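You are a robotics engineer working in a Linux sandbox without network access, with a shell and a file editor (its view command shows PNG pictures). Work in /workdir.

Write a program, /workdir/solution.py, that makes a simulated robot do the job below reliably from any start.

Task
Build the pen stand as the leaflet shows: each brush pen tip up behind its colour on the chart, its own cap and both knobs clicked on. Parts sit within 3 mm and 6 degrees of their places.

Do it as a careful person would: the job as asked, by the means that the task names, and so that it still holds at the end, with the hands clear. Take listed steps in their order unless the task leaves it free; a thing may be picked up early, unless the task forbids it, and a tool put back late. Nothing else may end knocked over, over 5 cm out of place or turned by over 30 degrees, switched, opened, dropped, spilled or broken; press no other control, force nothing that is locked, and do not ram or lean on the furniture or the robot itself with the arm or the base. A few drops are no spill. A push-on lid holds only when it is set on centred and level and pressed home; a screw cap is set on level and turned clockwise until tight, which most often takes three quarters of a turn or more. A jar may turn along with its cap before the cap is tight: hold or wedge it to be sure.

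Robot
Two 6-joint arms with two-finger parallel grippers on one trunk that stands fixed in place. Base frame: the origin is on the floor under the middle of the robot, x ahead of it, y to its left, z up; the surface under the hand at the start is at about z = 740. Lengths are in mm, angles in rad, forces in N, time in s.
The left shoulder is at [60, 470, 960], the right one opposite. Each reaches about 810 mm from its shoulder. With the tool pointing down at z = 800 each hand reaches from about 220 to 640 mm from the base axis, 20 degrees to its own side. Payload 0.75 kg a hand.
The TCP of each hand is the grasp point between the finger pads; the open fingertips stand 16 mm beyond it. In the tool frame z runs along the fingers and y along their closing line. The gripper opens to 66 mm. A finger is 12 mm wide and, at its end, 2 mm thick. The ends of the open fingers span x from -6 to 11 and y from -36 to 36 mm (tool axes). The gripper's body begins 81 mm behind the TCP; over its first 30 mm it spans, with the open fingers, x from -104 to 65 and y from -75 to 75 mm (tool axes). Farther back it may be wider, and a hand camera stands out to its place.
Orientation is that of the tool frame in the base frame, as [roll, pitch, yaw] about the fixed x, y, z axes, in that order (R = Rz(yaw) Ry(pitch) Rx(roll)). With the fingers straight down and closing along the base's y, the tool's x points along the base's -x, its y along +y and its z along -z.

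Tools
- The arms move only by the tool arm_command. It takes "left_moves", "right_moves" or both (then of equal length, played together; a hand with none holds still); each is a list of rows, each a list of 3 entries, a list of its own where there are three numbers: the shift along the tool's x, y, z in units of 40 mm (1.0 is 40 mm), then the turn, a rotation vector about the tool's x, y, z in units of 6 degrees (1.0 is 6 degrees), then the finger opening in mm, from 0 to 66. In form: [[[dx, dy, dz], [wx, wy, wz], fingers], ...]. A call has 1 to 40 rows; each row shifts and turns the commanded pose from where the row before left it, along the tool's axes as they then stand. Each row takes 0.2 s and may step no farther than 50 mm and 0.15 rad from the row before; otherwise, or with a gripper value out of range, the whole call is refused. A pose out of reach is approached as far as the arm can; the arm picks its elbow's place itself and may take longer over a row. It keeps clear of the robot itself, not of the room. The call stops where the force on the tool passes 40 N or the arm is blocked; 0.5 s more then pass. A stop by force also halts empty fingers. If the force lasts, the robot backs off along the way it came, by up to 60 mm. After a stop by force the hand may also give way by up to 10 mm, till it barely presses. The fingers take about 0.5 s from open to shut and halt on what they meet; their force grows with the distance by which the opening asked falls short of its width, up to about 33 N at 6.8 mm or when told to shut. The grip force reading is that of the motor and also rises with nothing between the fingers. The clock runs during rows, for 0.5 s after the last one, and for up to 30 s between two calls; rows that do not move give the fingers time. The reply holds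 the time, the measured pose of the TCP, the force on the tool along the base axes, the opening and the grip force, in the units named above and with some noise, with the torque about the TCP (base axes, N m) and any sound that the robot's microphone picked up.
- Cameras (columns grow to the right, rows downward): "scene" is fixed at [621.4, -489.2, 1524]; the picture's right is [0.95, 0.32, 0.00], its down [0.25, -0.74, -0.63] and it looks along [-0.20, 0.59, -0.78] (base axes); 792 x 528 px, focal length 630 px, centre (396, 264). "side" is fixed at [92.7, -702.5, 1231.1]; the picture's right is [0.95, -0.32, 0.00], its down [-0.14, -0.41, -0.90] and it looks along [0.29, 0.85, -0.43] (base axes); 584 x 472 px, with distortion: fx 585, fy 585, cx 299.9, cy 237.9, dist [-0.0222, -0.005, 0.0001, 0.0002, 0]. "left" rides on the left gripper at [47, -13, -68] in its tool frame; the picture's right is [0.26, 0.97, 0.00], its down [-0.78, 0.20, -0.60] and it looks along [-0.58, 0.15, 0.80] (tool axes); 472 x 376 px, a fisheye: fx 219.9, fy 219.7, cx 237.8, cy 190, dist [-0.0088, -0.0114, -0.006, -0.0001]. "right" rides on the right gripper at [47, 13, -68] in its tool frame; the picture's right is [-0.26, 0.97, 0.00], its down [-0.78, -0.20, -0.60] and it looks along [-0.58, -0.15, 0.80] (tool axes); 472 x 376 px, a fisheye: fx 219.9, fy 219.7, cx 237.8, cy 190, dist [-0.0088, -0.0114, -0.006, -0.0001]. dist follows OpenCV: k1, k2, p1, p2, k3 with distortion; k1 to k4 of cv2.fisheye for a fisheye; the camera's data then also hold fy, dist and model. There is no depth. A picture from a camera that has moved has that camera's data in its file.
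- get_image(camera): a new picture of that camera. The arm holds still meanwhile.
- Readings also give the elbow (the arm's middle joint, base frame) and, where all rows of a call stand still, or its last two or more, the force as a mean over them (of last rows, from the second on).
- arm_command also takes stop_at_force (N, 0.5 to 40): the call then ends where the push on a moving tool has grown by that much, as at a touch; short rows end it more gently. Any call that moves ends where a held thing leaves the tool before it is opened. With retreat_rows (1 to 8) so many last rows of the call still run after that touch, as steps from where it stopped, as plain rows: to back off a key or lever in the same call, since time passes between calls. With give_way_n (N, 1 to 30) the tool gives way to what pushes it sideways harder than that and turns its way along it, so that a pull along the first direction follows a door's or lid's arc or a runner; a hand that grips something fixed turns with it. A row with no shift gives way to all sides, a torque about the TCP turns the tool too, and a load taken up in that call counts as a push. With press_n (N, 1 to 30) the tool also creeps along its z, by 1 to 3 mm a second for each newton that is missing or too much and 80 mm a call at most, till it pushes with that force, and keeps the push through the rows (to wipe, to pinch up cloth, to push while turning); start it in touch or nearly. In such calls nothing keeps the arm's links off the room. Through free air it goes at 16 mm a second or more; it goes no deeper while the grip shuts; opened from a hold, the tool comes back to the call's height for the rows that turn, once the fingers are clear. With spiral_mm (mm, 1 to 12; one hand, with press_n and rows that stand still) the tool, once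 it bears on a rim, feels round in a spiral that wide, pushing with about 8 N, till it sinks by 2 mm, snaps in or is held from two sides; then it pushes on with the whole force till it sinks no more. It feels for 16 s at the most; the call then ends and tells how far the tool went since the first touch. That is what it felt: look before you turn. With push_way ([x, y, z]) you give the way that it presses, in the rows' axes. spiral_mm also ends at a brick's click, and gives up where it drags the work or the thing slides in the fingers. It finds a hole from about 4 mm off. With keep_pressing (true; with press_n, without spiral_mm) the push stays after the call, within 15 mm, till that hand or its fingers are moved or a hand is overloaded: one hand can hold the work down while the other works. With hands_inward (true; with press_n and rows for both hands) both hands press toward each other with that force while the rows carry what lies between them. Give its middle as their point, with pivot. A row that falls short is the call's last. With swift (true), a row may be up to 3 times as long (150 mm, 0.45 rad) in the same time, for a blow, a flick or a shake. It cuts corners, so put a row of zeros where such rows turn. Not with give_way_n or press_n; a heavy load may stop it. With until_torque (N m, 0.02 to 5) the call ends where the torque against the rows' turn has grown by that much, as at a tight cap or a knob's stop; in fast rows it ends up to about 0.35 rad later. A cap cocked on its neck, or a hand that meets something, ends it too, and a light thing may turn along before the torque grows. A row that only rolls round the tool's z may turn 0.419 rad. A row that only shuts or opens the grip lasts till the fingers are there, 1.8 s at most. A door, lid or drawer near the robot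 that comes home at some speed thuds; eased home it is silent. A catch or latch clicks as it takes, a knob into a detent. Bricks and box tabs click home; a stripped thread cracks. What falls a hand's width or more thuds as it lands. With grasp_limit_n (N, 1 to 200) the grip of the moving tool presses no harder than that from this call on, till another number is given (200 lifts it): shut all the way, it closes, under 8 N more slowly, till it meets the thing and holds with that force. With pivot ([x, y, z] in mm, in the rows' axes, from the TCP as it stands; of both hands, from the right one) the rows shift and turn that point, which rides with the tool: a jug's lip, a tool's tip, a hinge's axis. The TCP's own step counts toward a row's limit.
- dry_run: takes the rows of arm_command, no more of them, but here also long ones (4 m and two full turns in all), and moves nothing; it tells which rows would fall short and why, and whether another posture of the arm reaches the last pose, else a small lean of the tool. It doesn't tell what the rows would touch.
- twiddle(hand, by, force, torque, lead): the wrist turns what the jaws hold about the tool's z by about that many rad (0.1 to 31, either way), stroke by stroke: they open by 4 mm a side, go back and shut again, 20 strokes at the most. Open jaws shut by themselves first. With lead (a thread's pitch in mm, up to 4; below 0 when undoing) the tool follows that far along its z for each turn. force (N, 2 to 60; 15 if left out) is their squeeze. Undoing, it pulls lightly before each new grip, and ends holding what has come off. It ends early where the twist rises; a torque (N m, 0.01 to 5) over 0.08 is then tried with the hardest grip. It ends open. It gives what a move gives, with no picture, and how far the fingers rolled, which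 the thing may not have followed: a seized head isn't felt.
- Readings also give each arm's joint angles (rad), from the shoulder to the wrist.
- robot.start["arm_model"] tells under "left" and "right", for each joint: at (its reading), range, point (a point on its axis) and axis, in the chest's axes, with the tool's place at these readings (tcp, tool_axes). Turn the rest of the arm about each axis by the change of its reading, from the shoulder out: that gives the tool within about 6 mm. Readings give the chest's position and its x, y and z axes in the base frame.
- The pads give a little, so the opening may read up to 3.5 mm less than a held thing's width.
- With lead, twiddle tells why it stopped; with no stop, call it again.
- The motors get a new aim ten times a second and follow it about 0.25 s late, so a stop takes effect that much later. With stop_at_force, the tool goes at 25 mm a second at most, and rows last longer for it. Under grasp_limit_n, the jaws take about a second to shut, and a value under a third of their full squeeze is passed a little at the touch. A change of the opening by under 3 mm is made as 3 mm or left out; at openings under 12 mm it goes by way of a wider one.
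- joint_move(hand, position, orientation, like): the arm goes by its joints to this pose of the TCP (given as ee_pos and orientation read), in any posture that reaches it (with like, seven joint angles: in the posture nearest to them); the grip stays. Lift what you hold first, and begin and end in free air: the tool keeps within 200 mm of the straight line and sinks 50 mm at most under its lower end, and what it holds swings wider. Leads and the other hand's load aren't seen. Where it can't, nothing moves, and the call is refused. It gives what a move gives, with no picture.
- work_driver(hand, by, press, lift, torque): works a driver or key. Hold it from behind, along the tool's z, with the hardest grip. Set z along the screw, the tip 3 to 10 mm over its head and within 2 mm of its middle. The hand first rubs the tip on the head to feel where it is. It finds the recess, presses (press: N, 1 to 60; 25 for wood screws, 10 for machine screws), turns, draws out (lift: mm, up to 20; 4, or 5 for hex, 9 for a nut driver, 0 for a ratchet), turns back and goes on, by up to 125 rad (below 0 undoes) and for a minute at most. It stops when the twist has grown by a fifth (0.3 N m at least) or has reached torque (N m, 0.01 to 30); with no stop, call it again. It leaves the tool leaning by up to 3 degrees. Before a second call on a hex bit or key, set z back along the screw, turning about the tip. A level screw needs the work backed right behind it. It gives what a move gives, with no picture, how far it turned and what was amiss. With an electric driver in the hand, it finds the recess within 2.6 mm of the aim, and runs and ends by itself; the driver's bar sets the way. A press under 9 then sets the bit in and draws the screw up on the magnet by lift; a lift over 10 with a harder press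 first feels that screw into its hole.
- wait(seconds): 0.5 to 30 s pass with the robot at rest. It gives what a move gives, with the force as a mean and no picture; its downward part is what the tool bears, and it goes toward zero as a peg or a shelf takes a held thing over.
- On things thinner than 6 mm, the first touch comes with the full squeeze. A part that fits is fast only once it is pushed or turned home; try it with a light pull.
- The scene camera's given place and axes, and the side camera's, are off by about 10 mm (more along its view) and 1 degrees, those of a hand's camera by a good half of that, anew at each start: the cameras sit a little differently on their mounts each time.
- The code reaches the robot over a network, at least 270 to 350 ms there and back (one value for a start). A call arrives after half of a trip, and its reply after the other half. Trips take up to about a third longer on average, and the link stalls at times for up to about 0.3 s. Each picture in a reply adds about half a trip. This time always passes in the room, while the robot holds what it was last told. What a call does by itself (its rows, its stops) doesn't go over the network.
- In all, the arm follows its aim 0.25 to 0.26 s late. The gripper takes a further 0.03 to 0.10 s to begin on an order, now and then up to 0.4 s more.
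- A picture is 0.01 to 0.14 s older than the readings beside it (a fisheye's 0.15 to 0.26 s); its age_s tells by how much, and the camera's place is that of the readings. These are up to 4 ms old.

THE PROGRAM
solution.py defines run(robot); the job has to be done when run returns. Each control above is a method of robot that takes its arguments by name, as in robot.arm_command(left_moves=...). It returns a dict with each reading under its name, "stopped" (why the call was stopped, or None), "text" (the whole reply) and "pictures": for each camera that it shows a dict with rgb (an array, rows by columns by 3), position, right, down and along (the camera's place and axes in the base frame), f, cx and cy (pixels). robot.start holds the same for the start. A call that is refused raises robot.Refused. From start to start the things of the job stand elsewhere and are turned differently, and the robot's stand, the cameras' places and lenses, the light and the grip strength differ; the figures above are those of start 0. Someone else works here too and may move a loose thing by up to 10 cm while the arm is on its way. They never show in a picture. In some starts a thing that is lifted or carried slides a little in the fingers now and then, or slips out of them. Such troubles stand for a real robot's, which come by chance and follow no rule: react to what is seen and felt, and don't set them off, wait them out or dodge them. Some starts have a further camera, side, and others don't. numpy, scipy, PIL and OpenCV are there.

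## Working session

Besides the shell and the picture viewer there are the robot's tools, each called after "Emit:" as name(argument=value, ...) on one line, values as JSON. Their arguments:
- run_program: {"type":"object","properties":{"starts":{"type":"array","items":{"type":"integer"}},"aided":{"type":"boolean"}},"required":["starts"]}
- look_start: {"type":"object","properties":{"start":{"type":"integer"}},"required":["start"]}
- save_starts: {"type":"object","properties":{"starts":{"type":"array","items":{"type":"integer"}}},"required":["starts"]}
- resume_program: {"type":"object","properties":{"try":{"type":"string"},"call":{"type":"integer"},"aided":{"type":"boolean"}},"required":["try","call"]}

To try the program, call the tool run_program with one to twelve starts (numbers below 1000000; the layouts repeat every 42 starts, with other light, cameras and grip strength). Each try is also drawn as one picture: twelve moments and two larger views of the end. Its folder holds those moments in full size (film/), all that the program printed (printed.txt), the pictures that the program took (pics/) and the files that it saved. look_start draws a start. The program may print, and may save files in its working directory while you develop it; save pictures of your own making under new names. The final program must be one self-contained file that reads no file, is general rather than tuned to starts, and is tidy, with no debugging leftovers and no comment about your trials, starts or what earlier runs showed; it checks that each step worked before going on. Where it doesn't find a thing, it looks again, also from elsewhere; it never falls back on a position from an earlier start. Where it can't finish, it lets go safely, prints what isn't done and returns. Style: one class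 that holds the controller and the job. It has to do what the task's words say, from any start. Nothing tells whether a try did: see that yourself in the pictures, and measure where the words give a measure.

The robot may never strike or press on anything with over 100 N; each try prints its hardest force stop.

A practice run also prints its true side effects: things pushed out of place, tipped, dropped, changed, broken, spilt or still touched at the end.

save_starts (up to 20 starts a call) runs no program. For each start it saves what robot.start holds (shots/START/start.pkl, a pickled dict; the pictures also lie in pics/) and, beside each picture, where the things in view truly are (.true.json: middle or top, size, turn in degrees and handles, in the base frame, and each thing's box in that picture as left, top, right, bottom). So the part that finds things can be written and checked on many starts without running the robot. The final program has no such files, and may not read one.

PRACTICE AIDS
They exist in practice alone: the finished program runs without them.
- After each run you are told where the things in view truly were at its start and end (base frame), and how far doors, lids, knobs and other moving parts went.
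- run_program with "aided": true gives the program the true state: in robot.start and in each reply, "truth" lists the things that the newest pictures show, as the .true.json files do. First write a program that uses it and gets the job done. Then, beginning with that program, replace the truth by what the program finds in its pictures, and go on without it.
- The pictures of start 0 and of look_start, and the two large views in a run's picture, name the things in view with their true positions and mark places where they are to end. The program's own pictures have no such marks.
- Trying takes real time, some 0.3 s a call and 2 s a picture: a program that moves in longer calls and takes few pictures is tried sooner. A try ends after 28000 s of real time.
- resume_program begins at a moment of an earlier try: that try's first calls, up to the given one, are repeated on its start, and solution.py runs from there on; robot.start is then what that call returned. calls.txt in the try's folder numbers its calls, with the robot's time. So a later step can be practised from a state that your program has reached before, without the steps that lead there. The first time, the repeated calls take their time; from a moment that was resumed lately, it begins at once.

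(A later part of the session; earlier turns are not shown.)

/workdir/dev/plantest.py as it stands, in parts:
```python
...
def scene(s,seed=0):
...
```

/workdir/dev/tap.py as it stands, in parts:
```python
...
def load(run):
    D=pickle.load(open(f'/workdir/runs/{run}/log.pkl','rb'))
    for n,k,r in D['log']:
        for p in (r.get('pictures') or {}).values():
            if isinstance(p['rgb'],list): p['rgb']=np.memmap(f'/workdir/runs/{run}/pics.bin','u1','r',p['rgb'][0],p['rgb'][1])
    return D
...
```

Emit:
run_program(starts=[84,91,92,95,97,98,99,101])

```text
start 84: the program ran to its end; ended at 1792 s after 808 calls; force stops 1, the hardest at 43 N; side effects: none; picture: runs/043_start84/film.png
truly, at the start (base frame, mm): pen stand foot middle [468.0, 84.0, 752.0], turned -91.0 degrees; pillar middle [360.0, -270.0, 776.0], turned 94.0 degrees; pillar middle [529.0, -232.0, 776.0], turned -72.0 degrees; pen deck middle [371.0, -77.0, 756.0], turned -88.0 degrees; colour chart middle [559.0, 287.0, 765.0], turned -86.0 degrees; red brush pen middle [318.0, 236.0, 759.0], turned -78.0 degrees; orange brush pen middle [296.0, 342.0, 759.0], turned -78.0 degrees; yellow brush pen middle [332.0, 165.0, 759.0], turned -78.0 degrees; green brush pen middle [303.0, 307.0, 759.0], turned -78.0 degrees; blue brush pen middle [289.0, 377.0, 759.0], turned -78.0 degrees; purple brush pen middle [325.0, 200.0, 759.0], turned -78.0 degrees; pink brush pen middle [311.0, 271.0, 759.0], turned -78.0 degrees; pillar knob middle [530.0, -108.0, 765.0], turned -93.0 degrees; pillar knob middle [526.0, -168.0, 765.0], turned -93.0 degrees; red brush pen cap middle [272.0, -7.0, 768.0], turned -97.0 degrees; orange brush pen cap middle [272.0, -121.0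, 758.0], turned 157.0 degrees
truly, at the end (base frame, mm): pen stand foot middle [466.0, 83.0, 752.0], turned -91.0 degrees; pillar middle [472.0, -47.0, 787.0], turned 10.0 degrees; pillar middle [477.0, 213.0, 787.0], turned -15.0 degrees; pen deck middle [474.0, 84.0, 808.0], turned -91.0 degrees; colour chart middle [440.0, 84.0, 770.0], turned -91.0 degrees; red brush pen middle [476.0, 179.0, 818.0], turned -175.0 degrees; orange brush pen middle [475.0, 147.0, 819.0], turned -77.0 degrees; yellow brush pen middle [475.0, 115.0, 818.0], turned -50.0 degrees; green brush pen middle [474.0, 83.0, 818.0], turned -88.0 degrees; blue brush pen middle [474.0, 51.0, 818.0], turned -64.0 degrees; purple brush pen middle [473.0, 19.0, 818.0], turned -81.0 degrees; pink brush pen middle [473.0, -12.0, 818.0], turned -79.0 degrees; pillar knob middle [477.0, 213.0, 821.0], turned -32.0 degrees; pillar knob middle [472.0, -47.0, 821.0], turned -70.0 degrees; red brush pen cap middle [476.0, 179.0, 878.0], turned -21.0 degrees; orange brush pen cap middle [475.0, 147.0, 878.0], turned -71.0 degrees
Trouble: no grip takes the yellow cap to its place.
Trouble: no grip takes the yellow cap to its place.
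Not in place: yellow cap

start 91: the program ran to its end; ended at 1562 s after 825 calls; force stops 0; side effects: none; picture: runs/043_start91/film.png
truly, at the start (base frame, mm): pen stand foot middle [452.0, 51.0, 752.0], turned -90.0 degrees; pillar middle [613.0, 8.0, 776.0], turned -69.0 degrees; pillar middle [543.0, 43.0, 776.0], turned -142.0 degrees; pen deck middle [346.0, -147.0, 756.0], turned -89.0 degrees; colour chart middle [547.0, 220.0, 765.0], turned -84.0 degrees; red brush pen middle [309.0, 162.0, 759.0], turned -105.0 degrees; orange brush pen middle [338.0, 266.0, 759.0], turned -105.0 degrees; yellow brush pen middle [290.0, 92.0, 759.0], turned -105.0 degrees; green brush pen middle [328.0, 232.0, 759.0], turned -105.0 degrees; blue brush pen middle [347.0, 300.0, 759.0], turned -105.0 degrees; purple brush pen middle [299.0, 127.0, 759.0], turned -105.0 degrees; pink brush pen middle [318.0, 196.0, 759.0], turned -105.0 degrees; pillar knob middle [507.0, -204.0, 765.0], turned -124.0 degrees; pillar knob middle [473.0, -254.0, 765.0], turned -124.0 degrees; red brush pen cap middle [266.0, -65.0, 768.0], turned -88.0 degrees; orange brush pen cap middle [270.0, -185.0, 768.0], turned -88.0 degrees
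truly, at the end (base frame, mm): pen stand foot middle [452.0, 50.0, 752.0], turned -90.0 degrees; pillar middle [459.0, -80.0, 787.0], turned -146.0 degrees; pillar middle [460.0, 180.0, 787.0], turned -96.0 degrees; pen deck middle [459.0, 51.0, 808.0], turned -90.0 degrees; colour chart middle [426.0, 50.0, 770.0], turned -90.0 degrees; red brush pen middle [460.0, 146.0, 818.0], turned -64.0 degrees; orange brush pen middle [460.0, 114.0, 818.0], turned -75.0 degrees; yellow brush pen middle [460.0, 82.0, 818.0], turned -83.0 degrees; green brush pen middle [460.0, 50.0, 818.0], turned -87.0 degrees; blue brush pen middle [459.0, 18.0, 818.0], turned -80.0 degrees; purple brush pen middle [459.0, -14.0, 818.0], turned -117.0 degrees; pink brush pen middle [460.0, -46.0, 818.0], turned -103.0 degrees; pillar knob middle [460.0, 180.0, 821.0], turned -72.0 degrees; pillar knob middle [459.0, -80.0, 821.0], turned -165.0 degrees; red brush pen cap middle [460.0, 146.0, 878.0], turned 3.0 degrees; orange brush pen cap middle [460.0, 114.0, 878.0], turned -73.0 degrees
The pen stand is built.

start 92: the program ran to its end; ended at 1450 s after 787 calls; force stops 0; side effects: none; picture: runs/043_start92/film.png
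truly, at the start (base frame, mm): pen stand foot middle [517.0, 70.0, 752.0], turned -90.0 degrees; pillar middle [269.0, -290.0, 776.0], turned 151.0 degrees; pillar middle [432.0, -351.0, 776.0], turned 165.0 degrees; pen deck middle [426.0, -171.0, 756.0], turned -97.0 degrees; colour chart middle [599.0, 240.0, 765.0], turned -87.0 degrees; red brush pen middle [363.0, 149.0, 759.0], turned -97.0 degrees; orange brush pen middle [376.0, 256.0, 759.0], turned -97.0 degrees; yellow brush pen middle [354.0, 76.0, 759.0], turned -97.0 degrees; green brush pen middle [372.0, 220.0, 759.0], turned -97.0 degrees; blue brush pen middle [380.0, 291.0, 759.0], turned -97.0 degrees; purple brush pen middle [359.0, 112.0, 759.0], turned -97.0 degrees; pink brush pen middle [367.0, 183.0, 759.0], turned -97.0 degrees; pillar knob middle [583.0, -212.0, 765.0], turned -102.0 degrees; pillar knob middle [571.0, -271.0, 765.0], turned -102.0 degrees; red brush pen cap middle [317.0, -100.0, 768.0], turned -90.0 degrees; orange brush pen cap middle [317.0, -220.0, 768.0], turned -90.0 degrees
truly, at the end (base frame, mm): pen stand foot middle [516.0, 71.0, 752.0], turned -90.0 degrees; pillar middle [524.0, 201.0, 787.0], turned 34.0 degrees; pillar middle [524.0, -59.0, 787.0], turned -78.0 degrees; pen deck middle [523.0, 71.0, 808.0], turned -90.0 degrees; colour chart middle [490.0, 71.0, 770.0], turned -90.0 degrees; red brush pen middle [524.0, 167.0, 818.0], turned -63.0 degrees; orange brush pen middle [524.0, 134.0, 818.0], turned -72.0 degrees; yellow brush pen middle [524.0, 103.0, 818.0], turned -87.0 degrees; green brush pen middle [524.0, 70.0, 818.0], turned -86.0 degrees; blue brush pen middle [524.0, 38.0, 818.0], turned -101.0 degrees; purple brush pen middle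 [524.0, 7.0, 819.0], turned -102.0 degrees; pink brush pen middle [524.0, -25.0, 818.0], turned -116.0 degrees; pillar knob middle [524.0, 201.0, 821.0], turned -29.0 degrees; pillar knob middle [524.0, -59.0, 821.0], turned -66.0 degrees; red brush pen cap middle [524.0, 167.0, 878.0], turned -30.0 degrees; orange brush pen cap middle [524.0, 134.0, 878.0], turned 165.0 degrees
The pen stand is built.

start 95: the program ran to its end; ended at 1508 s after 853 calls; force stops 0; side effects: none; picture: runs/043_start95/film.png
truly, at the start (base frame, mm): pen stand foot middle [562.0, 66.0, 752.0], turned -91.0 degrees; pillar middle [616.0, -285.0, 776.0], turned 66.0 degrees; pillar middle [662.0, -179.0, 776.0], turned 118.0 degrees; pen deck middle [460.0, -192.0, 756.0], turned -87.0 degrees; colour chart middle [676.0, 141.0, 765.0], turned -90.0 degrees; red brush pen middle [384.0, 114.0, 759.0], turned -90.0 degrees; orange brush pen middle [384.0, 222.0, 759.0], turned -90.0 degrees; yellow brush pen middle [384.0, 41.0, 759.0], turned -90.0 degrees; green brush pen middle [384.0, 186.0, 759.0], turned -90.0 degrees; blue brush pen middle [384.0, 257.0, 759.0], turned -90.0 degrees; purple brush pen middle [384.0, 77.0, 759.0], turned -90.0 degrees; pink brush pen middle [384.0, 149.0, 759.0], turned -90.0 degrees; pillar knob middle [545.0, -159.0, 765.0], turned -92.0 degrees; pillar knob middle [543.0, -219.0, 765.0], turned -92.0 degrees; red brush pen cap middle [374.0, -146.0, 768.0], turned -101.0 degrees; orange brush pen cap middle [352.0, -264.0, 768.0], turned -101.0 degrees
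truly, at the end (base frame, mm): pen stand foot middle [560.0, 67.0, 752.0], turned -91.0 degrees; pillar middle [566.0, -63.0, 787.0], turned 124.0 degrees; pillar middle [571.0, 197.0, 787.0], turned -135.0 degrees; pen deck middle [568.0, 67.0, 808.0], turned -91.0 degrees; colour chart middle [534.0, 62.0, 777.0], turned -91.0 degrees; red brush pen middle [571.0, 163.0, 818.0], turned -63.0 degrees; orange brush pen middle [569.0, 131.0, 818.0], turned -73.0 degrees; yellow brush pen middle [569.0, 100.0, 818.0], turned -51.0 degrees; green brush pen middle [568.0, 67.0, 818.0], turned -80.0 degrees; blue brush pen middle [568.0, 35.0, 818.0], turned -80.0 degrees; purple brush pen middle [567.0, 3.0, 818.0], turned -81.0 degrees; pink brush pen middle [567.0, -29.0, 818.0], turned -95.0 degrees; pillar knob middle [571.0, 197.0, 821.0], turned -57.0 degrees; pillar knob middle [566.0, -63.0, 821.0], turned -121.0 degrees; red brush pen cap middle [571.0, 163.0, 878.0], turned -27.0 degrees; orange brush pen cap middle [569.0, 131.0, 878.0], turned -52.0 degrees
The pen stand is built.

start 97: the program ran to its end; ended at 1260 s after 664 calls; force stops 0; side effects: none; picture: runs/043_start97/film.png
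truly, at the start (base frame, mm): pen stand foot middle [514.0, 124.0, 752.0], turned -92.0 degrees; pillar middle [586.0, 0.0, 776.0], turned -17.0 degrees; pillar middle [740.0, -175.0, 776.0], turned 33.0 degrees; pen deck middle [392.0, -77.0, 756.0], turned -82.0 degrees; colour chart middle [623.0, 330.0, 765.0], turned -79.0 degrees; red brush pen middle [355.0, 288.0, 759.0], turned -97.0 degrees; orange brush pen middle [368.0, 395.0, 759.0], turned -97.0 degrees; yellow brush pen middle [347.0, 215.0, 759.0], turned -97.0 degrees; green brush pen middle [364.0, 359.0, 759.0], turned -97.0 degrees; blue brush pen middle [372.0, 430.0, 759.0], turned -97.0 degrees; purple brush pen middle [351.0, 251.0, 759.0], turned -97.0 degrees; pink brush pen middle [359.0, 323.0, 759.0], turned -97.0 degrees; pillar knob middle [594.0, -70.0, 765.0], turned -100.0 degrees; pillar knob middle [583.0, -129.0, 765.0], turned -100.0 degrees; red brush pen cap middle [312.0, -31.0, 768.0], turned -90.0 degrees; orange brush pen cap middle [312.0, -151.0, 768.0], turned -90.0 degrees
truly, at the end (base frame, mm): pen stand foot middle [514.0, 123.0, 752.0], turned -92.0 degrees; pillar middle [527.0, 253.0, 787.0], turned 72.0 degrees; pillar middle [517.0, -7.0, 787.0], turned 121.0 degrees; pen deck middle [522.0, 123.0, 808.0], turned -92.0 degrees; colour chart middle [488.0, 125.0, 770.0], turned -92.0 degrees; red brush pen middle [526.0, 219.0, 818.0], turned 173.0 degrees; orange brush pen middle [524.0, 187.0, 818.0], turned -69.0 degrees; yellow brush pen middle [523.0, 154.0, 818.0], turned -67.0 degrees; green brush pen middle [522.0, 123.0, 818.0], turned -81.0 degrees; blue brush pen middle [521.0, 91.0, 818.0], turned -65.0 degrees; purple brush pen middle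 [519.0, 59.0, 818.0], turned -65.0 degrees; pink brush pen middle [519.0, 27.0, 818.0], turned -81.0 degrees; pillar knob middle [527.0, 253.0, 821.0], turned -39.0 degrees; pillar knob middle [517.0, -7.0, 821.0], turned -108.0 degrees; red brush pen cap middle [526.0, 219.0, 878.0], turned -63.0 degrees; orange brush pen cap middle [524.0, 187.0, 878.0], turned -93.0 degrees
The pen stand is built.

start 98: the program ran to its end; ended at 1428 s after 713 calls; force stops 0; side effects: none; picture: runs/043_start98/film.png
truly, at the start (base frame, mm): pen stand foot middle [460.0, 50.0, 752.0], turned -86.0 degrees; pillar middle [586.0, -296.0, 776.0], turned 69.0 degrees; pillar middle [620.0, -235.0, 776.0], turned 2.0 degrees; pen deck middle [354.0, -121.0, 756.0], turned -92.0 degrees; colour chart middle [587.0, 294.0, 765.0], turned -82.0 degrees; red brush pen middle [300.0, 176.0, 759.0], turned -95.0 degrees; orange brush pen middle [309.0, 284.0, 759.0], turned -95.0 degrees; yellow brush pen middle [293.0, 104.0, 759.0], turned -95.0 degrees; green brush pen middle [306.0, 248.0, 759.0], turned -95.0 degrees; blue brush pen middle [312.0, 319.0, 759.0], turned -95.0 degrees; purple brush pen middle [296.0, 140.0, 759.0], turned -95.0 degrees; pink brush pen middle [303.0, 211.0, 759.0], turned -95.0 degrees; pillar knob middle [454.0, -157.0, 765.0], turned -82.0 degrees; pillar knob middle [462.0, -217.0, 765.0], turned -82.0 degrees; red brush pen cap middle [258.0, -114.0, 768.0], turned -86.0 degrees; orange brush pen cap middle [282.0, -229.0, 758.0], turned 173.0 degrees
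truly, at the end (base frame, mm): pen stand foot middle [461.0, 50.0, 752.0], turned -86.0 degrees; pillar middle [478.0, -79.0, 787.0], turned -165.0 degrees; pillar middle [459.0, 180.0, 787.0], turned 94.0 degrees; pen deck middle [468.0, 50.0, 808.0], turned -86.0 degrees; colour chart middle [435.0, 48.0, 770.0], turned -86.0 degrees; red brush pen middle [462.0, 146.0, 818.0], turned -178.0 degrees; orange brush pen middle [464.0, 114.0, 818.0], turned -84.0 degrees; yellow brush pen middle [467.0, 83.0, 819.0], turned -59.0 degrees; green brush pen middle [469.0, 50.0, 818.0], turned -97.0 degrees; blue brush pen middle [471.0, 19.0, 818.0], turned -96.0 degrees; purple brush pen middle [473.0, -13.0, 818.0], turned -74.0 degrees; pink brush pen middle [476.0, -45.0, 818.0], turned -92.0 degrees; pillar knob middle [459.0, 180.0, 821.0], turned -65.0 degrees; pillar knob middle [478.0, -79.0, 821.0], turned -34.0 degrees; red brush pen cap middle [462.0, 146.0, 878.0], turned -36.0 degrees; orange brush pen cap middle [464.0, 114.0, 878.0], turned 155.0 degrees
The pen stand is built.

start 99: the program ran to its end; ended at 2094 s after 1052 calls; force stops 0; side effects: brush pen pink cap on the floor; picture: runs/043_start99/film.png
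truly, at the start (base frame, mm): pen stand foot middle [571.0, 70.0, 752.0], turned -91.0 degrees; pillar middle [644.0, 46.0, 776.0], turned -107.0 degrees; pillar middle [737.0, -143.0, 776.0], turned -90.0 degrees; pen deck middle [447.0, -19.0, 756.0], turned -97.0 degrees; colour chart middle [655.0, 303.0, 765.0], turned -88.0 degrees; red brush pen middle [431.0, 258.0, 759.0], turned -97.0 degrees; orange brush pen middle [444.0, 365.0, 759.0], turned -97.0 degrees; yellow brush pen middle [421.0, 185.0, 759.0], turned -97.0 degrees; green brush pen middle [440.0, 329.0, 759.0], turned -97.0 degrees; blue brush pen middle [449.0, 400.0, 759.0], turned -97.0 degrees; purple brush pen middle [426.0, 221.0, 759.0], turned -97.0 degrees; pink brush pen middle [435.0, 292.0, 759.0], turned -97.0 degrees; pillar knob middle [573.0, -191.0, 765.0], turned -78.0 degrees; pillar knob middle [586.0, -250.0, 765.0], turned -78.0 degrees; red brush pen cap middle [342.0, -101.0, 758.0], turned 164.0 degrees; orange brush pen cap middle [361.0, -225.0, 768.0], turned -88.0 degrees
truly, at the end (base frame, mm): pen stand foot middle [568.0, 71.0, 752.0], turned -91.0 degrees; pillar middle [577.0, 201.0, 787.0], turned -142.0 degrees; pillar middle [574.0, -59.0, 787.0], turned -103.0 degrees; pen deck middle [575.0, 70.0, 808.0], turned -91.0 degrees; colour chart middle [542.0, 71.0, 770.0], turned -91.0 degrees; red brush pen middle [577.0, 166.0, 818.0], turned -167.0 degrees; orange brush pen middle [577.0, 135.0, 818.0], turned -87.0 degrees; yellow brush pen middle [577.0, 103.0, 818.0], turned -64.0 degrees; green brush pen middle [576.0, 70.0, 818.0], turned -88.0 degrees; blue brush pen middle [576.0, 39.0, 818.0], turned -79.0 degrees; purple brush pen middle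 [575.0, 7.0, 818.0], turned -95.0 degrees; pink brush pen middle [575.0, -25.0, 819.0], turned -94.0 degrees; pillar knob middle [577.0, 201.0, 821.0], turned -38.0 degrees; pillar knob middle [574.0, -59.0, 821.0], turned -17.0 degrees; red brush pen cap middle [577.0, 166.0, 878.0], turned 88.0 degrees; orange brush pen cap middle [577.0, 135.0, 878.0], turned 170.0 degrees
Trouble: the pink cap is not to be seen.
Trouble: the pink cap is not to be seen.
Not in place: pink cap

start 101: the program ran to its end; ended at 1444 s after 729 calls; force stops 1, the hardest at 46 N; side effects: none; picture: runs/043_start101/film.png
truly, at the start (base frame, mm): pen stand foot middle [525.0, 25.0, 752.0], turned -90.0 degrees; pillar middle [394.0, 45.0, 776.0], turned 62.0 degrees; pillar middle [616.0, -98.0, 776.0], turned -148.0 degrees; pen deck middle [404.0, -139.0, 756.0], turned -90.0 degrees; colour chart middle [628.0, 241.0, 765.0], turned -77.0 degrees; red brush pen middle [382.0, 177.0, 759.0], turned -104.0 degrees; orange brush pen middle [409.0, 281.0, 759.0], turned -104.0 degrees; yellow brush pen middle [364.0, 106.0, 759.0], turned -104.0 degrees; green brush pen middle [400.0, 247.0, 759.0], turned -104.0 degrees; blue brush pen middle [418.0, 315.0, 759.0], turned -104.0 degrees; purple brush pen middle [373.0, 141.0, 759.0], turned -104.0 degrees; pink brush pen middle [391.0, 211.0, 759.0], turned -104.0 degrees; pillar knob middle [498.0, -198.0, 765.0], turned -89.0 degrees; pillar knob middle [499.0, -258.0, 765.0], turned -89.0 degrees; red brush pen cap middle [315.0, -155.0, 758.0], turned 58.0 degrees; orange brush pen cap middle [297.0, -266.0, 768.0], turned -94.0 degrees
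truly, at the end (base frame, mm): pen stand foot middle [525.0, 25.0, 752.0], turned -90.0 degrees; pillar middle [533.0, 155.0, 787.0], turned 96.0 degrees; pillar middle [533.0, -105.0, 787.0], turned -101.0 degrees; pen deck middle [532.0, 24.0, 808.0], turned -90.0 degrees; colour chart middle [499.0, 25.0, 770.0], turned -90.0 degrees; red brush pen middle [533.0, 121.0, 819.0], turned 178.0 degrees; orange brush pen middle [533.0, 88.0, 818.0], turned -80.0 degrees; yellow brush pen middle [533.0, 57.0, 818.0], turned -92.0 degrees; green brush pen middle [533.0, 24.0, 818.0], turned -99.0 degrees; blue brush pen middle [533.0, -7.0, 818.0], turned -101.0 degrees; purple brush pen middle [533.0, -40.0, 818.0], turned -130.0 degrees; pink brush pen middle [533.0, -72.0, 818.0], turned -99.0 degrees; pillar knob middle [533.0, 155.0, 821.0], turned 2.0 degrees; pillar knob middle [533.0, -105.0, 821.0], turned -43.0 degrees; red brush pen cap middle [533.0, 121.0, 878.0], turned -166.0 degrees; orange brush pen cap middle [533.0, 88.0, 878.0], turned 162.0 degrees
The pen stand is built.
```

```bash
cd /workdir; cat > dev/pp.py <<'E'
# montage of a run's own pictures: RUN first last [step] (index into the list of pictures) 
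import sys,glob,cv2,numpy as np
d='/workdir/runs/'+sys.argv[1]
fs=sorted(glob.glob(d+'/pics/*.png'),key=lambda f:int(f.split('/')[-1].split('_')[0]))
fs=[f for f in fs if not f.split('/')[-1].startswith('000')]
calls=[l.split()[0] for l in open(d+'/calls.txt') if 'get_image' in l]
a,b=int(sys.argv[2]),int(sys.argv[3]); st=int(sys.argv[4]) if len(sys.argv)>4 else 1; cols=int(sys.argv[5]) if len(sys.argv)>5 else 5
sel=[(c,f) for c,f in zip(calls,fs) if a<=int(c)<=b][::st]; print(len(fs),len(calls),len(sel))
ims=[]
for c,f in sel:
    im=cv2.imread(f)[0:300,36:436]; im=cv2.resize(im,None,fx=3.9/cols,fy=3.9/cols,interpolation=cv2.INTER_AREA); cv2.putText(im,c+f.split('_')[-1][0],(4,18),0,.6,(0,255,255),2); ims.append(im)
while len(ims)%cols: ims.append(0*ims[0])
cv2.imwrite('/workdir/v/a.png',np.vstack([np.hstack(ims[i:i+cols]) for i in range(0,len(ims),cols)]))
E
python3 dev/pp.py 043_start84 560 810 2 6; grep -v -E "arm_command$|get_image$" runs/043_start84/calls.txt | head
```

```text
209 209 33
77 215.7 s joint_move
148 352.0 s joint_move
```

View /workdir/v/a.png

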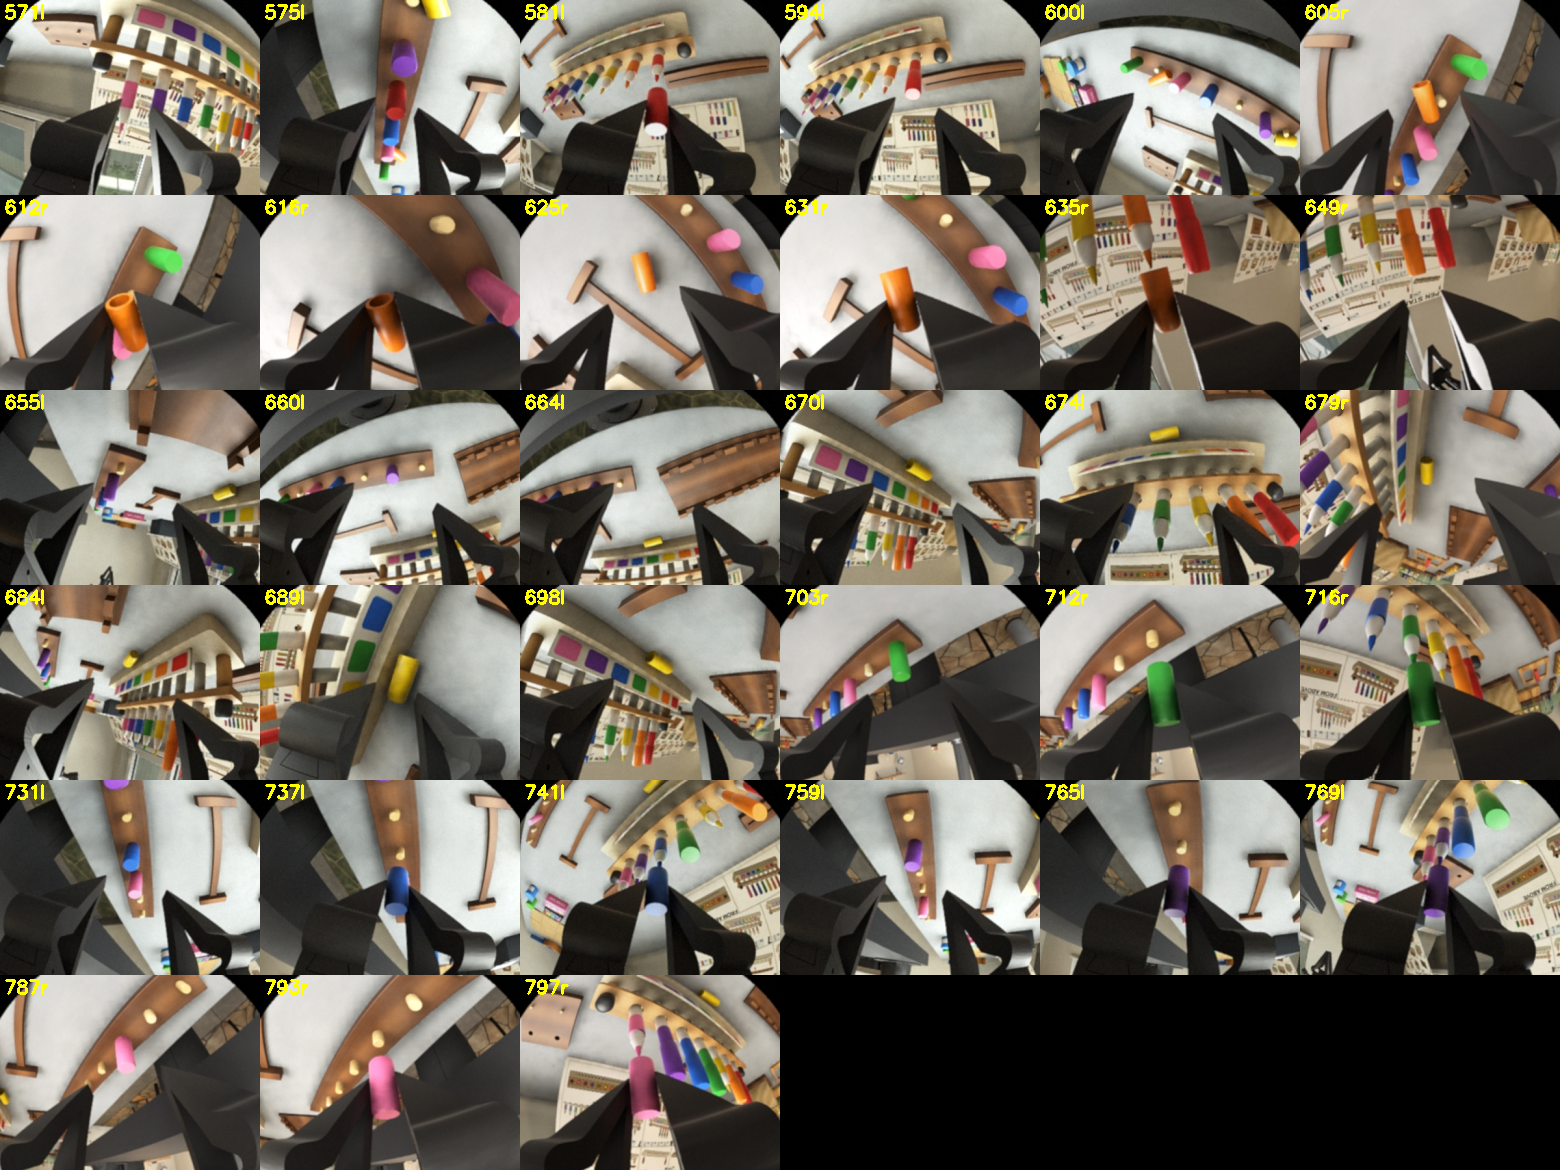

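```bash
cd /workdir; python3 dev/pp.py 043_start84 648 700 1 6; sed -n '648,700p' runs/043_start84/calls.txt | awk '{printf "%s:%s%s ",$1,$2,substr($4,1,1)}'
```

```text
209 209 20
648:1365.7a 649:1366.1g 650:1370.6a 651:1377.5a 652:1377.9g 653:1383.4a 654:1389.3a 655:1389.7g 656:1395.6a 657:1404.0a 658:1404.5g 659:1407.4a 660:1407.8g 661:1409.7a 662:1410.1g 663:1412.0a 664:1412.3g 665:1415.7a 666:1420.9a 667:1421.3g 668:1426.0a 669:1429.7a 670:1430.1g 671:1445.8a 672:1446.2g 673:1448.4a 674:1448.8g 675:1454.0a 676:1454.4g 677:1457.6a 678:1462.2a 679:1462.6g 680:1467.3a 681:1471.0a 682:1471.5g 683:1480.3a 684:1480.7g 685:1485.7a 686:1498.5a 687:1498.8g 688:1501.2a 689:1501.7g 690:1503.4a 691:1505.3a 692:1514.4a 693:1516.0a 694:1521.0a 695:1521.3g 696:1526.4a 697:1530.2a 698:1530.6g 699:1539.2a 700:1539.8g 
```

View /workdir/v/a.png

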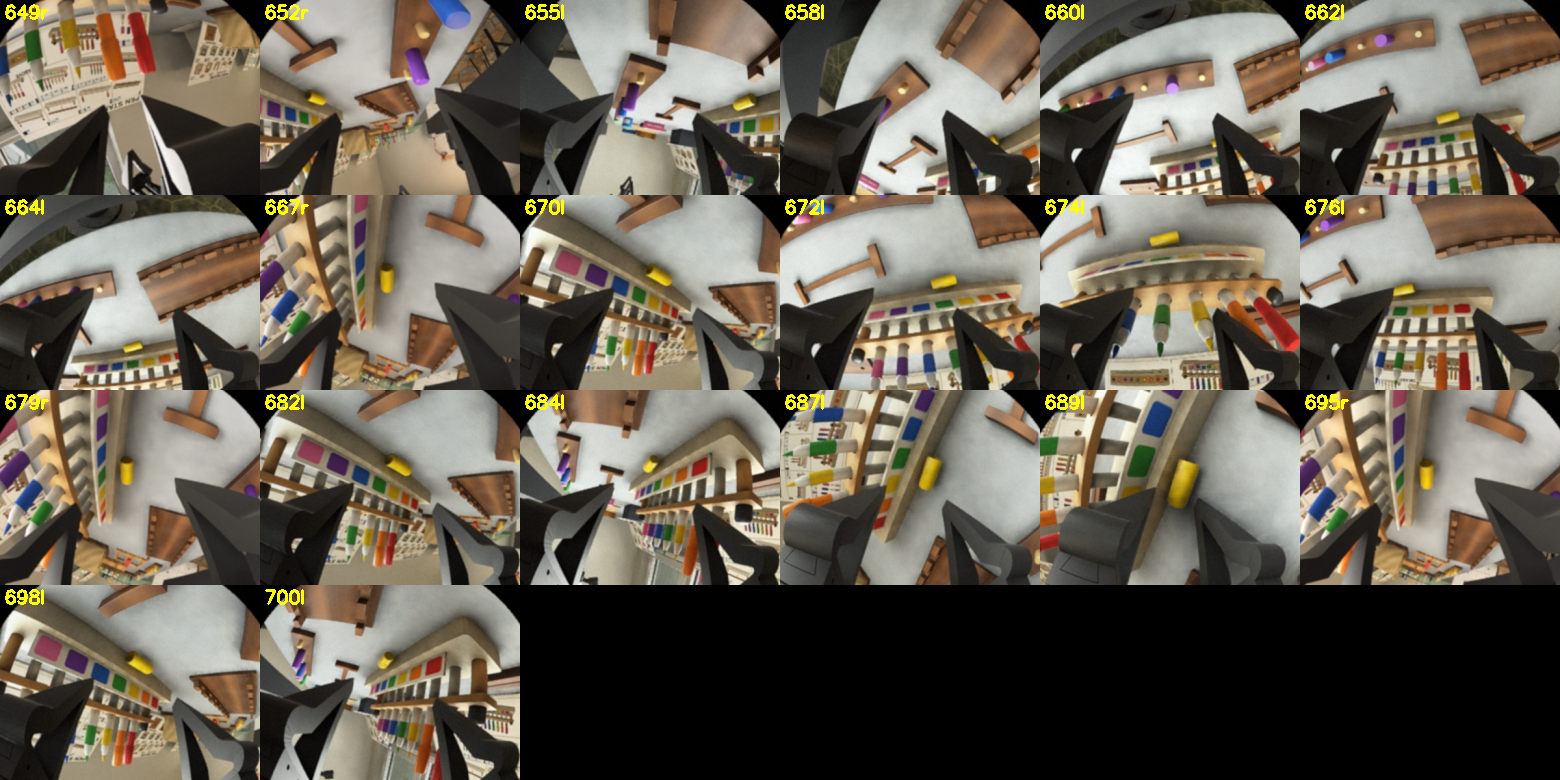

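```bash
cd /workdir; python3 dev/pp.py 043_start99 760 960 2 7; python3 - <<'E'
import json,glob
for s in (0,15,11):
    T=json.load(open(glob.glob(f'/workdir/shots/{s}/pics/*scene.true.json')[0])); T=T if isinstance(T,list) else T.get('things',T)
    print(s,[(t['name'][-14:],[round(x) for x in t['centre']]) for t in T if 'cap' in t['name']])
E
```

```text
329 329 47
0 [(' brush pen cap', [272, -7, 768]), (' brush pen cap', [272, -121, 758])]
15 [(' brush pen cap', [342, -101, 758]), (' brush pen cap', [361, -225, 768])]
11 [(' brush pen cap', [374, -146, 768]), (' brush pen cap', [352, -264, 768])]
```

View /workdir/v/a.png

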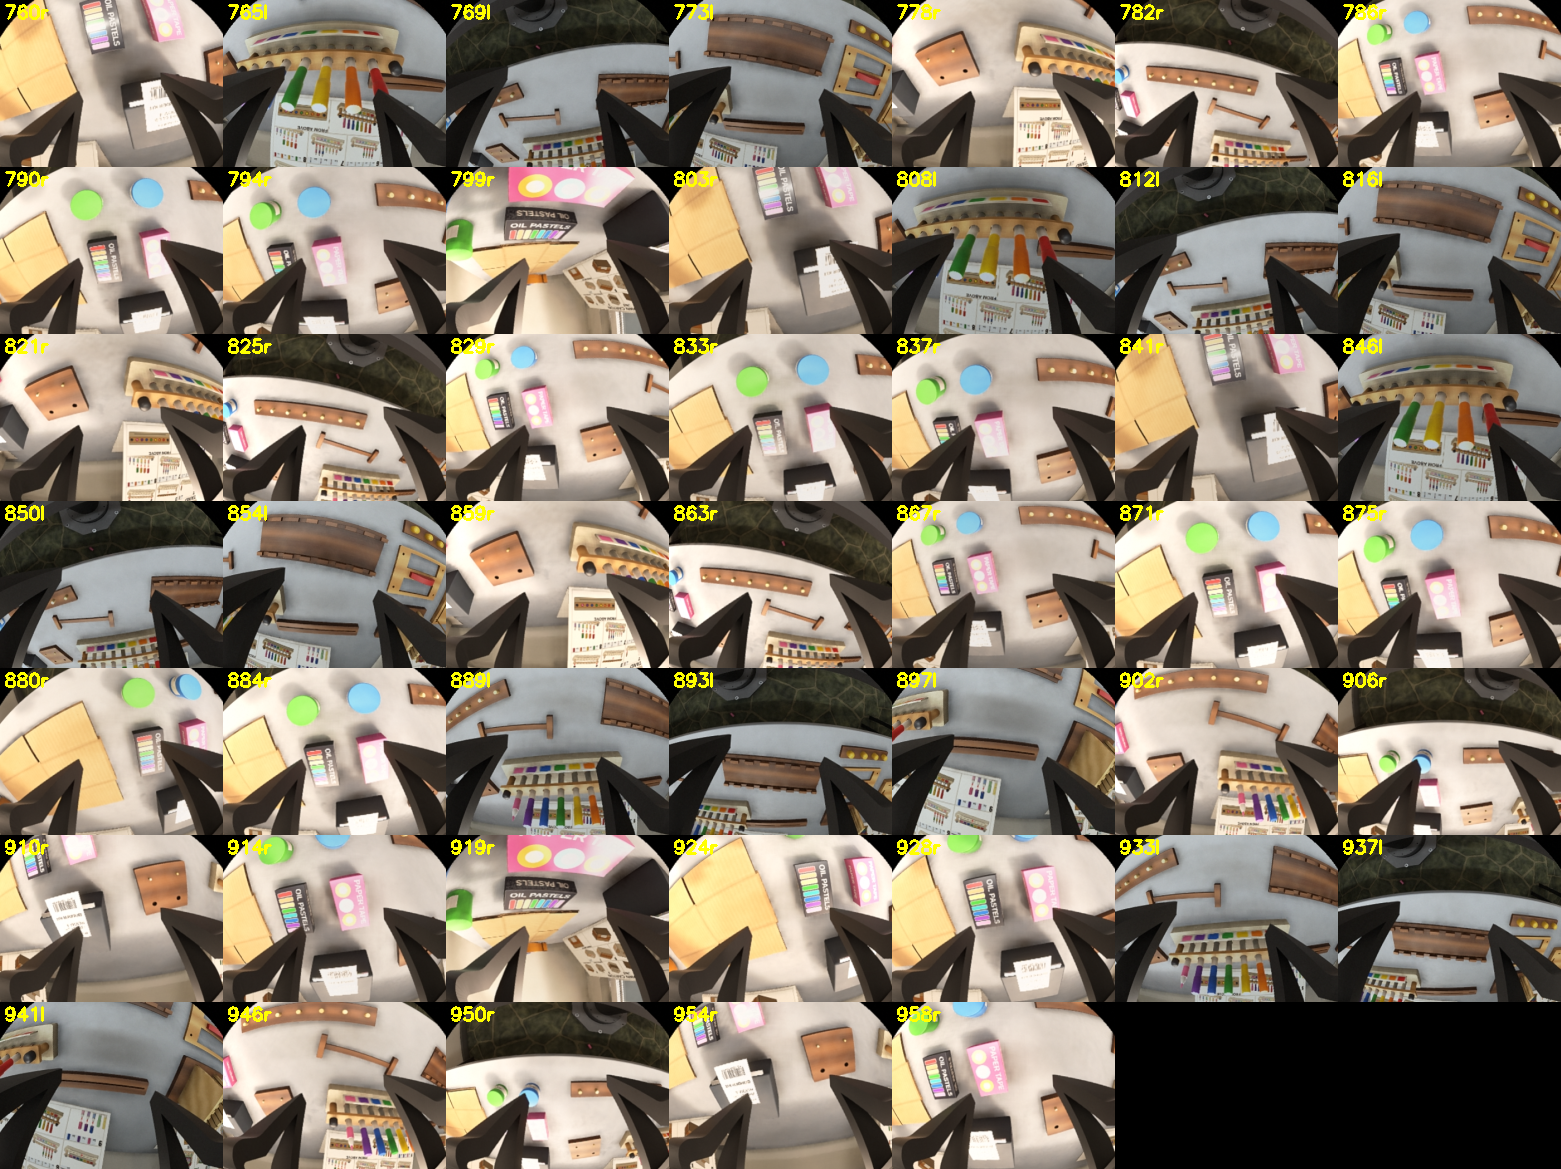

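```bash
cd /workdir; python3 dev/pp.py 043_start99 690 748 1 7; sed -n '690,748p' runs/043_start99/calls.txt | awk '{printf "%s:%s%s ",$1,$2,substr($4,1,1)}'
```

```text
329 329 22
690:1334.5g 691:1336.1a 692:1337.7a 693:1338.9a 694:1340.8a 695:1342.0a 696:1343.3a 697:1344.6a 698:1345.9a 699:1349.1a 700:1350.4a 701:1352.0a 702:1353.9a 703:1356.3a 704:1356.7g 705:1361.1a 706:1361.5g 707:1367.2a 708:1372.0a 709:1372.4g 710:1377.2a 711:1383.9a 712:1384.3g 713:1387.2a 714:1387.6g 715:1389.5a 716:1389.8g 717:1391.7a 718:1392.0g 719:1396.0a 720:1396.4g 721:1398.4a 722:1398.8g 723:1401.0a 724:1401.4g 725:1404.0a 726:1404.4g 727:1406.6a 728:1406.9g 729:1409.0a 730:1409.3g 731:1412.2a 732:1415.3a 733:1415.6g 734:1417.7a 735:1418.0g 736:1420.0a 737:1420.5g 738:1423.1a 739:1423.5g 740:1425.8a 741:1426.1g 742:1428.1a 743:1428.5g 744:1432.7a 745:1435.0a 746:1435.3g 747:1437.2a 748:1437.5g 
```

View /workdir/v/a.png

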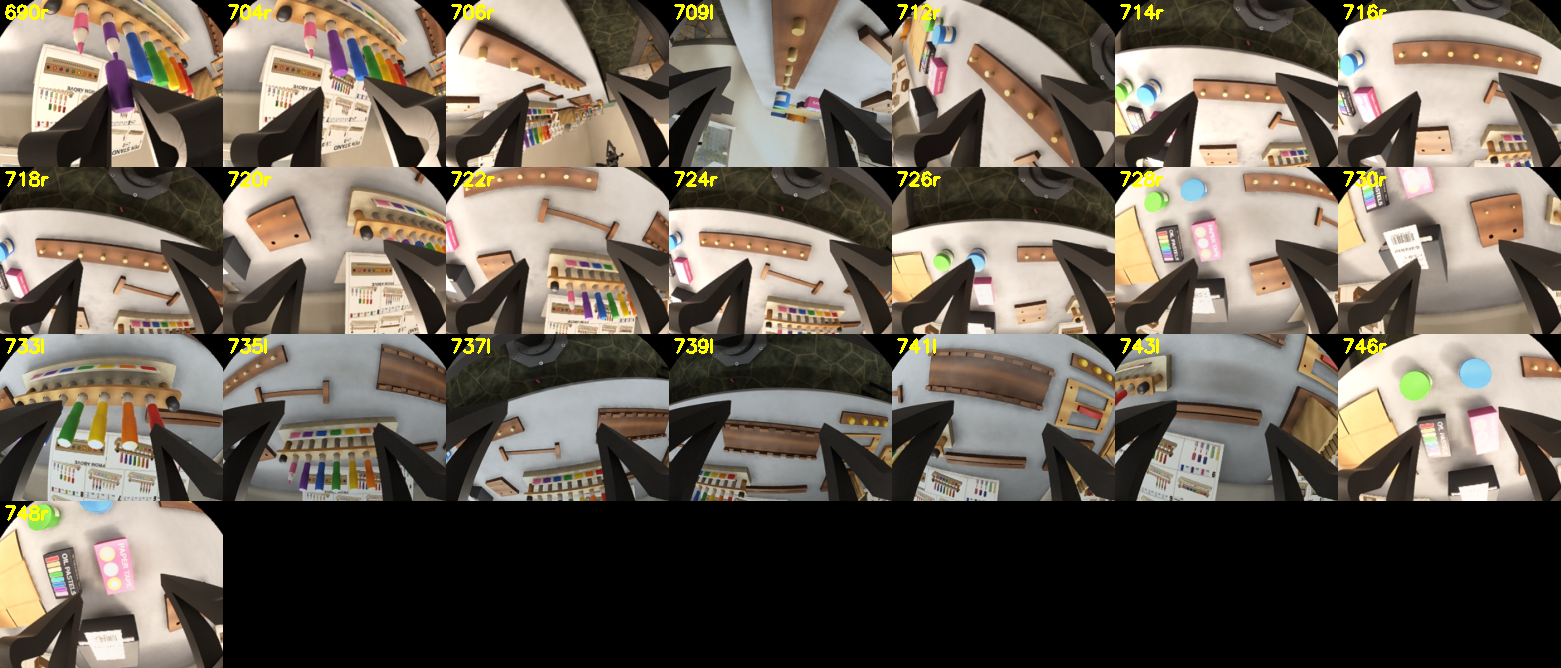

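```bash
cd /workdir; python3 dev/pp.py 043_start99 548 690 1 8
```

```text
329 329 34
```

View /workdir/v/a.png

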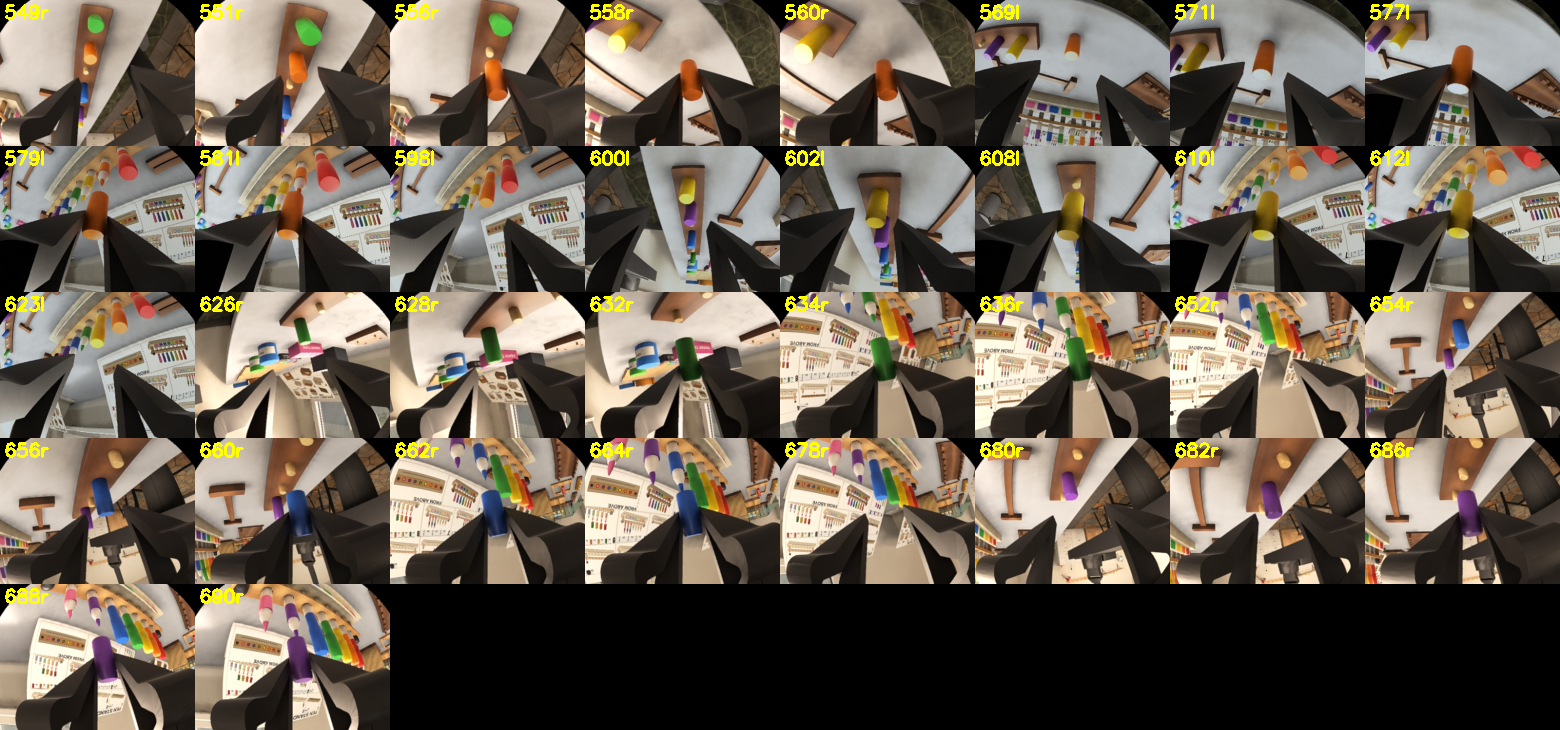

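```bash
cd /workdir; python3 dev/pp.py 043_start99 490 548 1 7; cp v/a.png v/b.png; python3 dev/pp.py 043_start99 52 57 1 7; python3 -c "
import cv2,numpy as np
cv2.imwrite('v/a.png',np.vstack([cv2.imread('v/a.png'),cv2.imread('v/b.png')]))"; sed -n '495,548p' runs/043_start99/calls.txt | awk '{printf "%s:%s%s ",$1,$2,substr($4,1,1)}'
```

```text
329 329 14
329 329 3
495:965.1a 496:965.5g 497:967.0a 498:968.5a 499:970.1a 500:971.4a 501:973.5a 502:973.8g 503:983.2a 504:983.6g 505:985.1a 506:986.3a 507:987.6a 508:989.2a 509:990.5a 510:991.7a 511:993.0a 512:994.3a 513:995.9a 514:998.0a 515:1000.4a 516:1000.8g 517:1005.6a 518:1008.4a 519:1008.7g 520:1016.5a 521:1021.0a 522:1021.3g 523:1023.3a 524:1023.7g 525:1025.7a 526:1026.9a 527:1028.1a 528:1030.0a 529:1032.0a 530:1032.5g 531:1041.0a 532:1041.4g 533:1043.2a 534:1043.6g 535:1045.2a 536:1046.4a 537:1048.2a 538:1049.5a 539:1050.7a 540:1052.0a 541:1055.2a 542:1056.5a 543:1058.1a 544:1060.0a 545:1062.3a 546:1062.7g 547:1086.1a 548:1090.8a 
```

View /workdir/v/a.png

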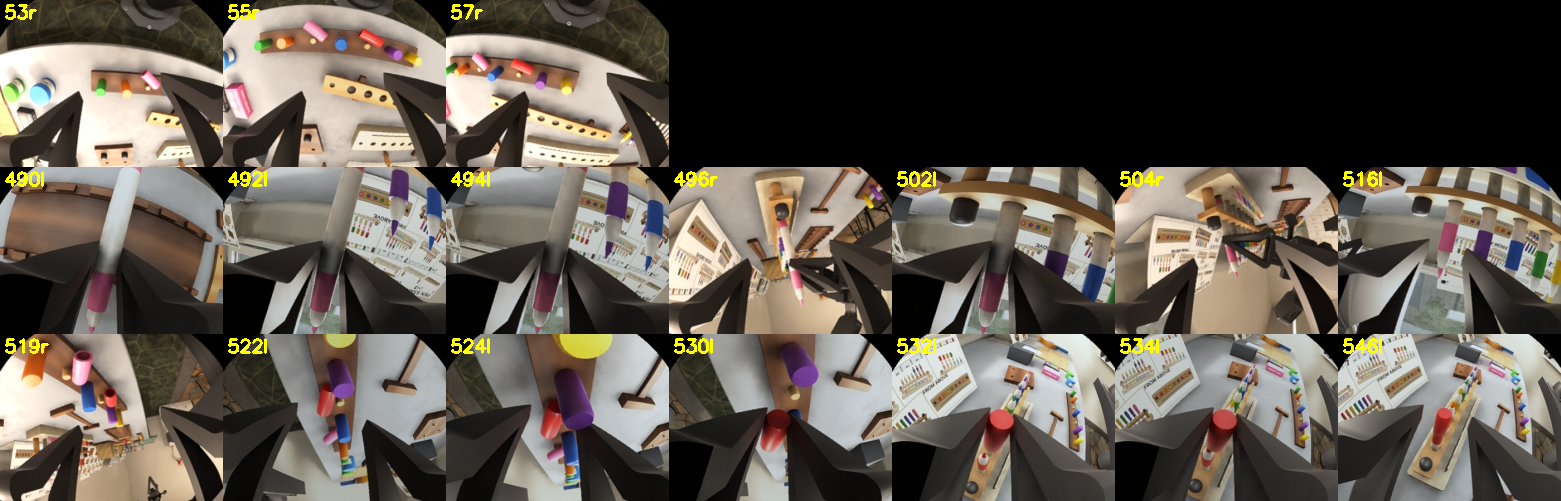

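```bash
cd /workdir; cat > dev/pz.py <<'E'
# crops: RUN call:x0,y0,x1,y1 ...
import sys,glob,cv2,numpy as np
d='/workdir/runs/'+sys.argv[1]
fs=sorted(glob.glob(d+'/pics/*.png'),key=lambda f:int(f.split('/')[-1].split('_')[0]))
fs=[f for f in fs if not f.split('/')[-1].startswith('000')]
F=dict(zip([l.split()[0] for l in open(d+'/calls.txt') if 'get_image' in l],fs)); ims=[]
for a in sys.argv[2:]:
    c,*b=a.split(':'); x0,y0,x1,y1=map(int,b[0].split(',')) if b else (0,0,472,376)
    im=cv2.imread(F[c])[y0:y1,x0:x1]; s=360/im.shape[0]; im=cv2.resize(im,None,fx=s,fy=s,interpolation=cv2.INTER_CUBIC)[:360]; cv2.putText(im,c,(4,18),0,.6,(0,255,255),2); ims.append(im)
cv2.imwrite('/workdir/v/a.png',np.hstack(ims))
E
python3 dev/pz.py 043_start99 55:170,30,330,130 522:130,90,290,290 524:130,130,290,330 530:130,130,290,330 532:330,60,440,260
```

```text
(no output)
```

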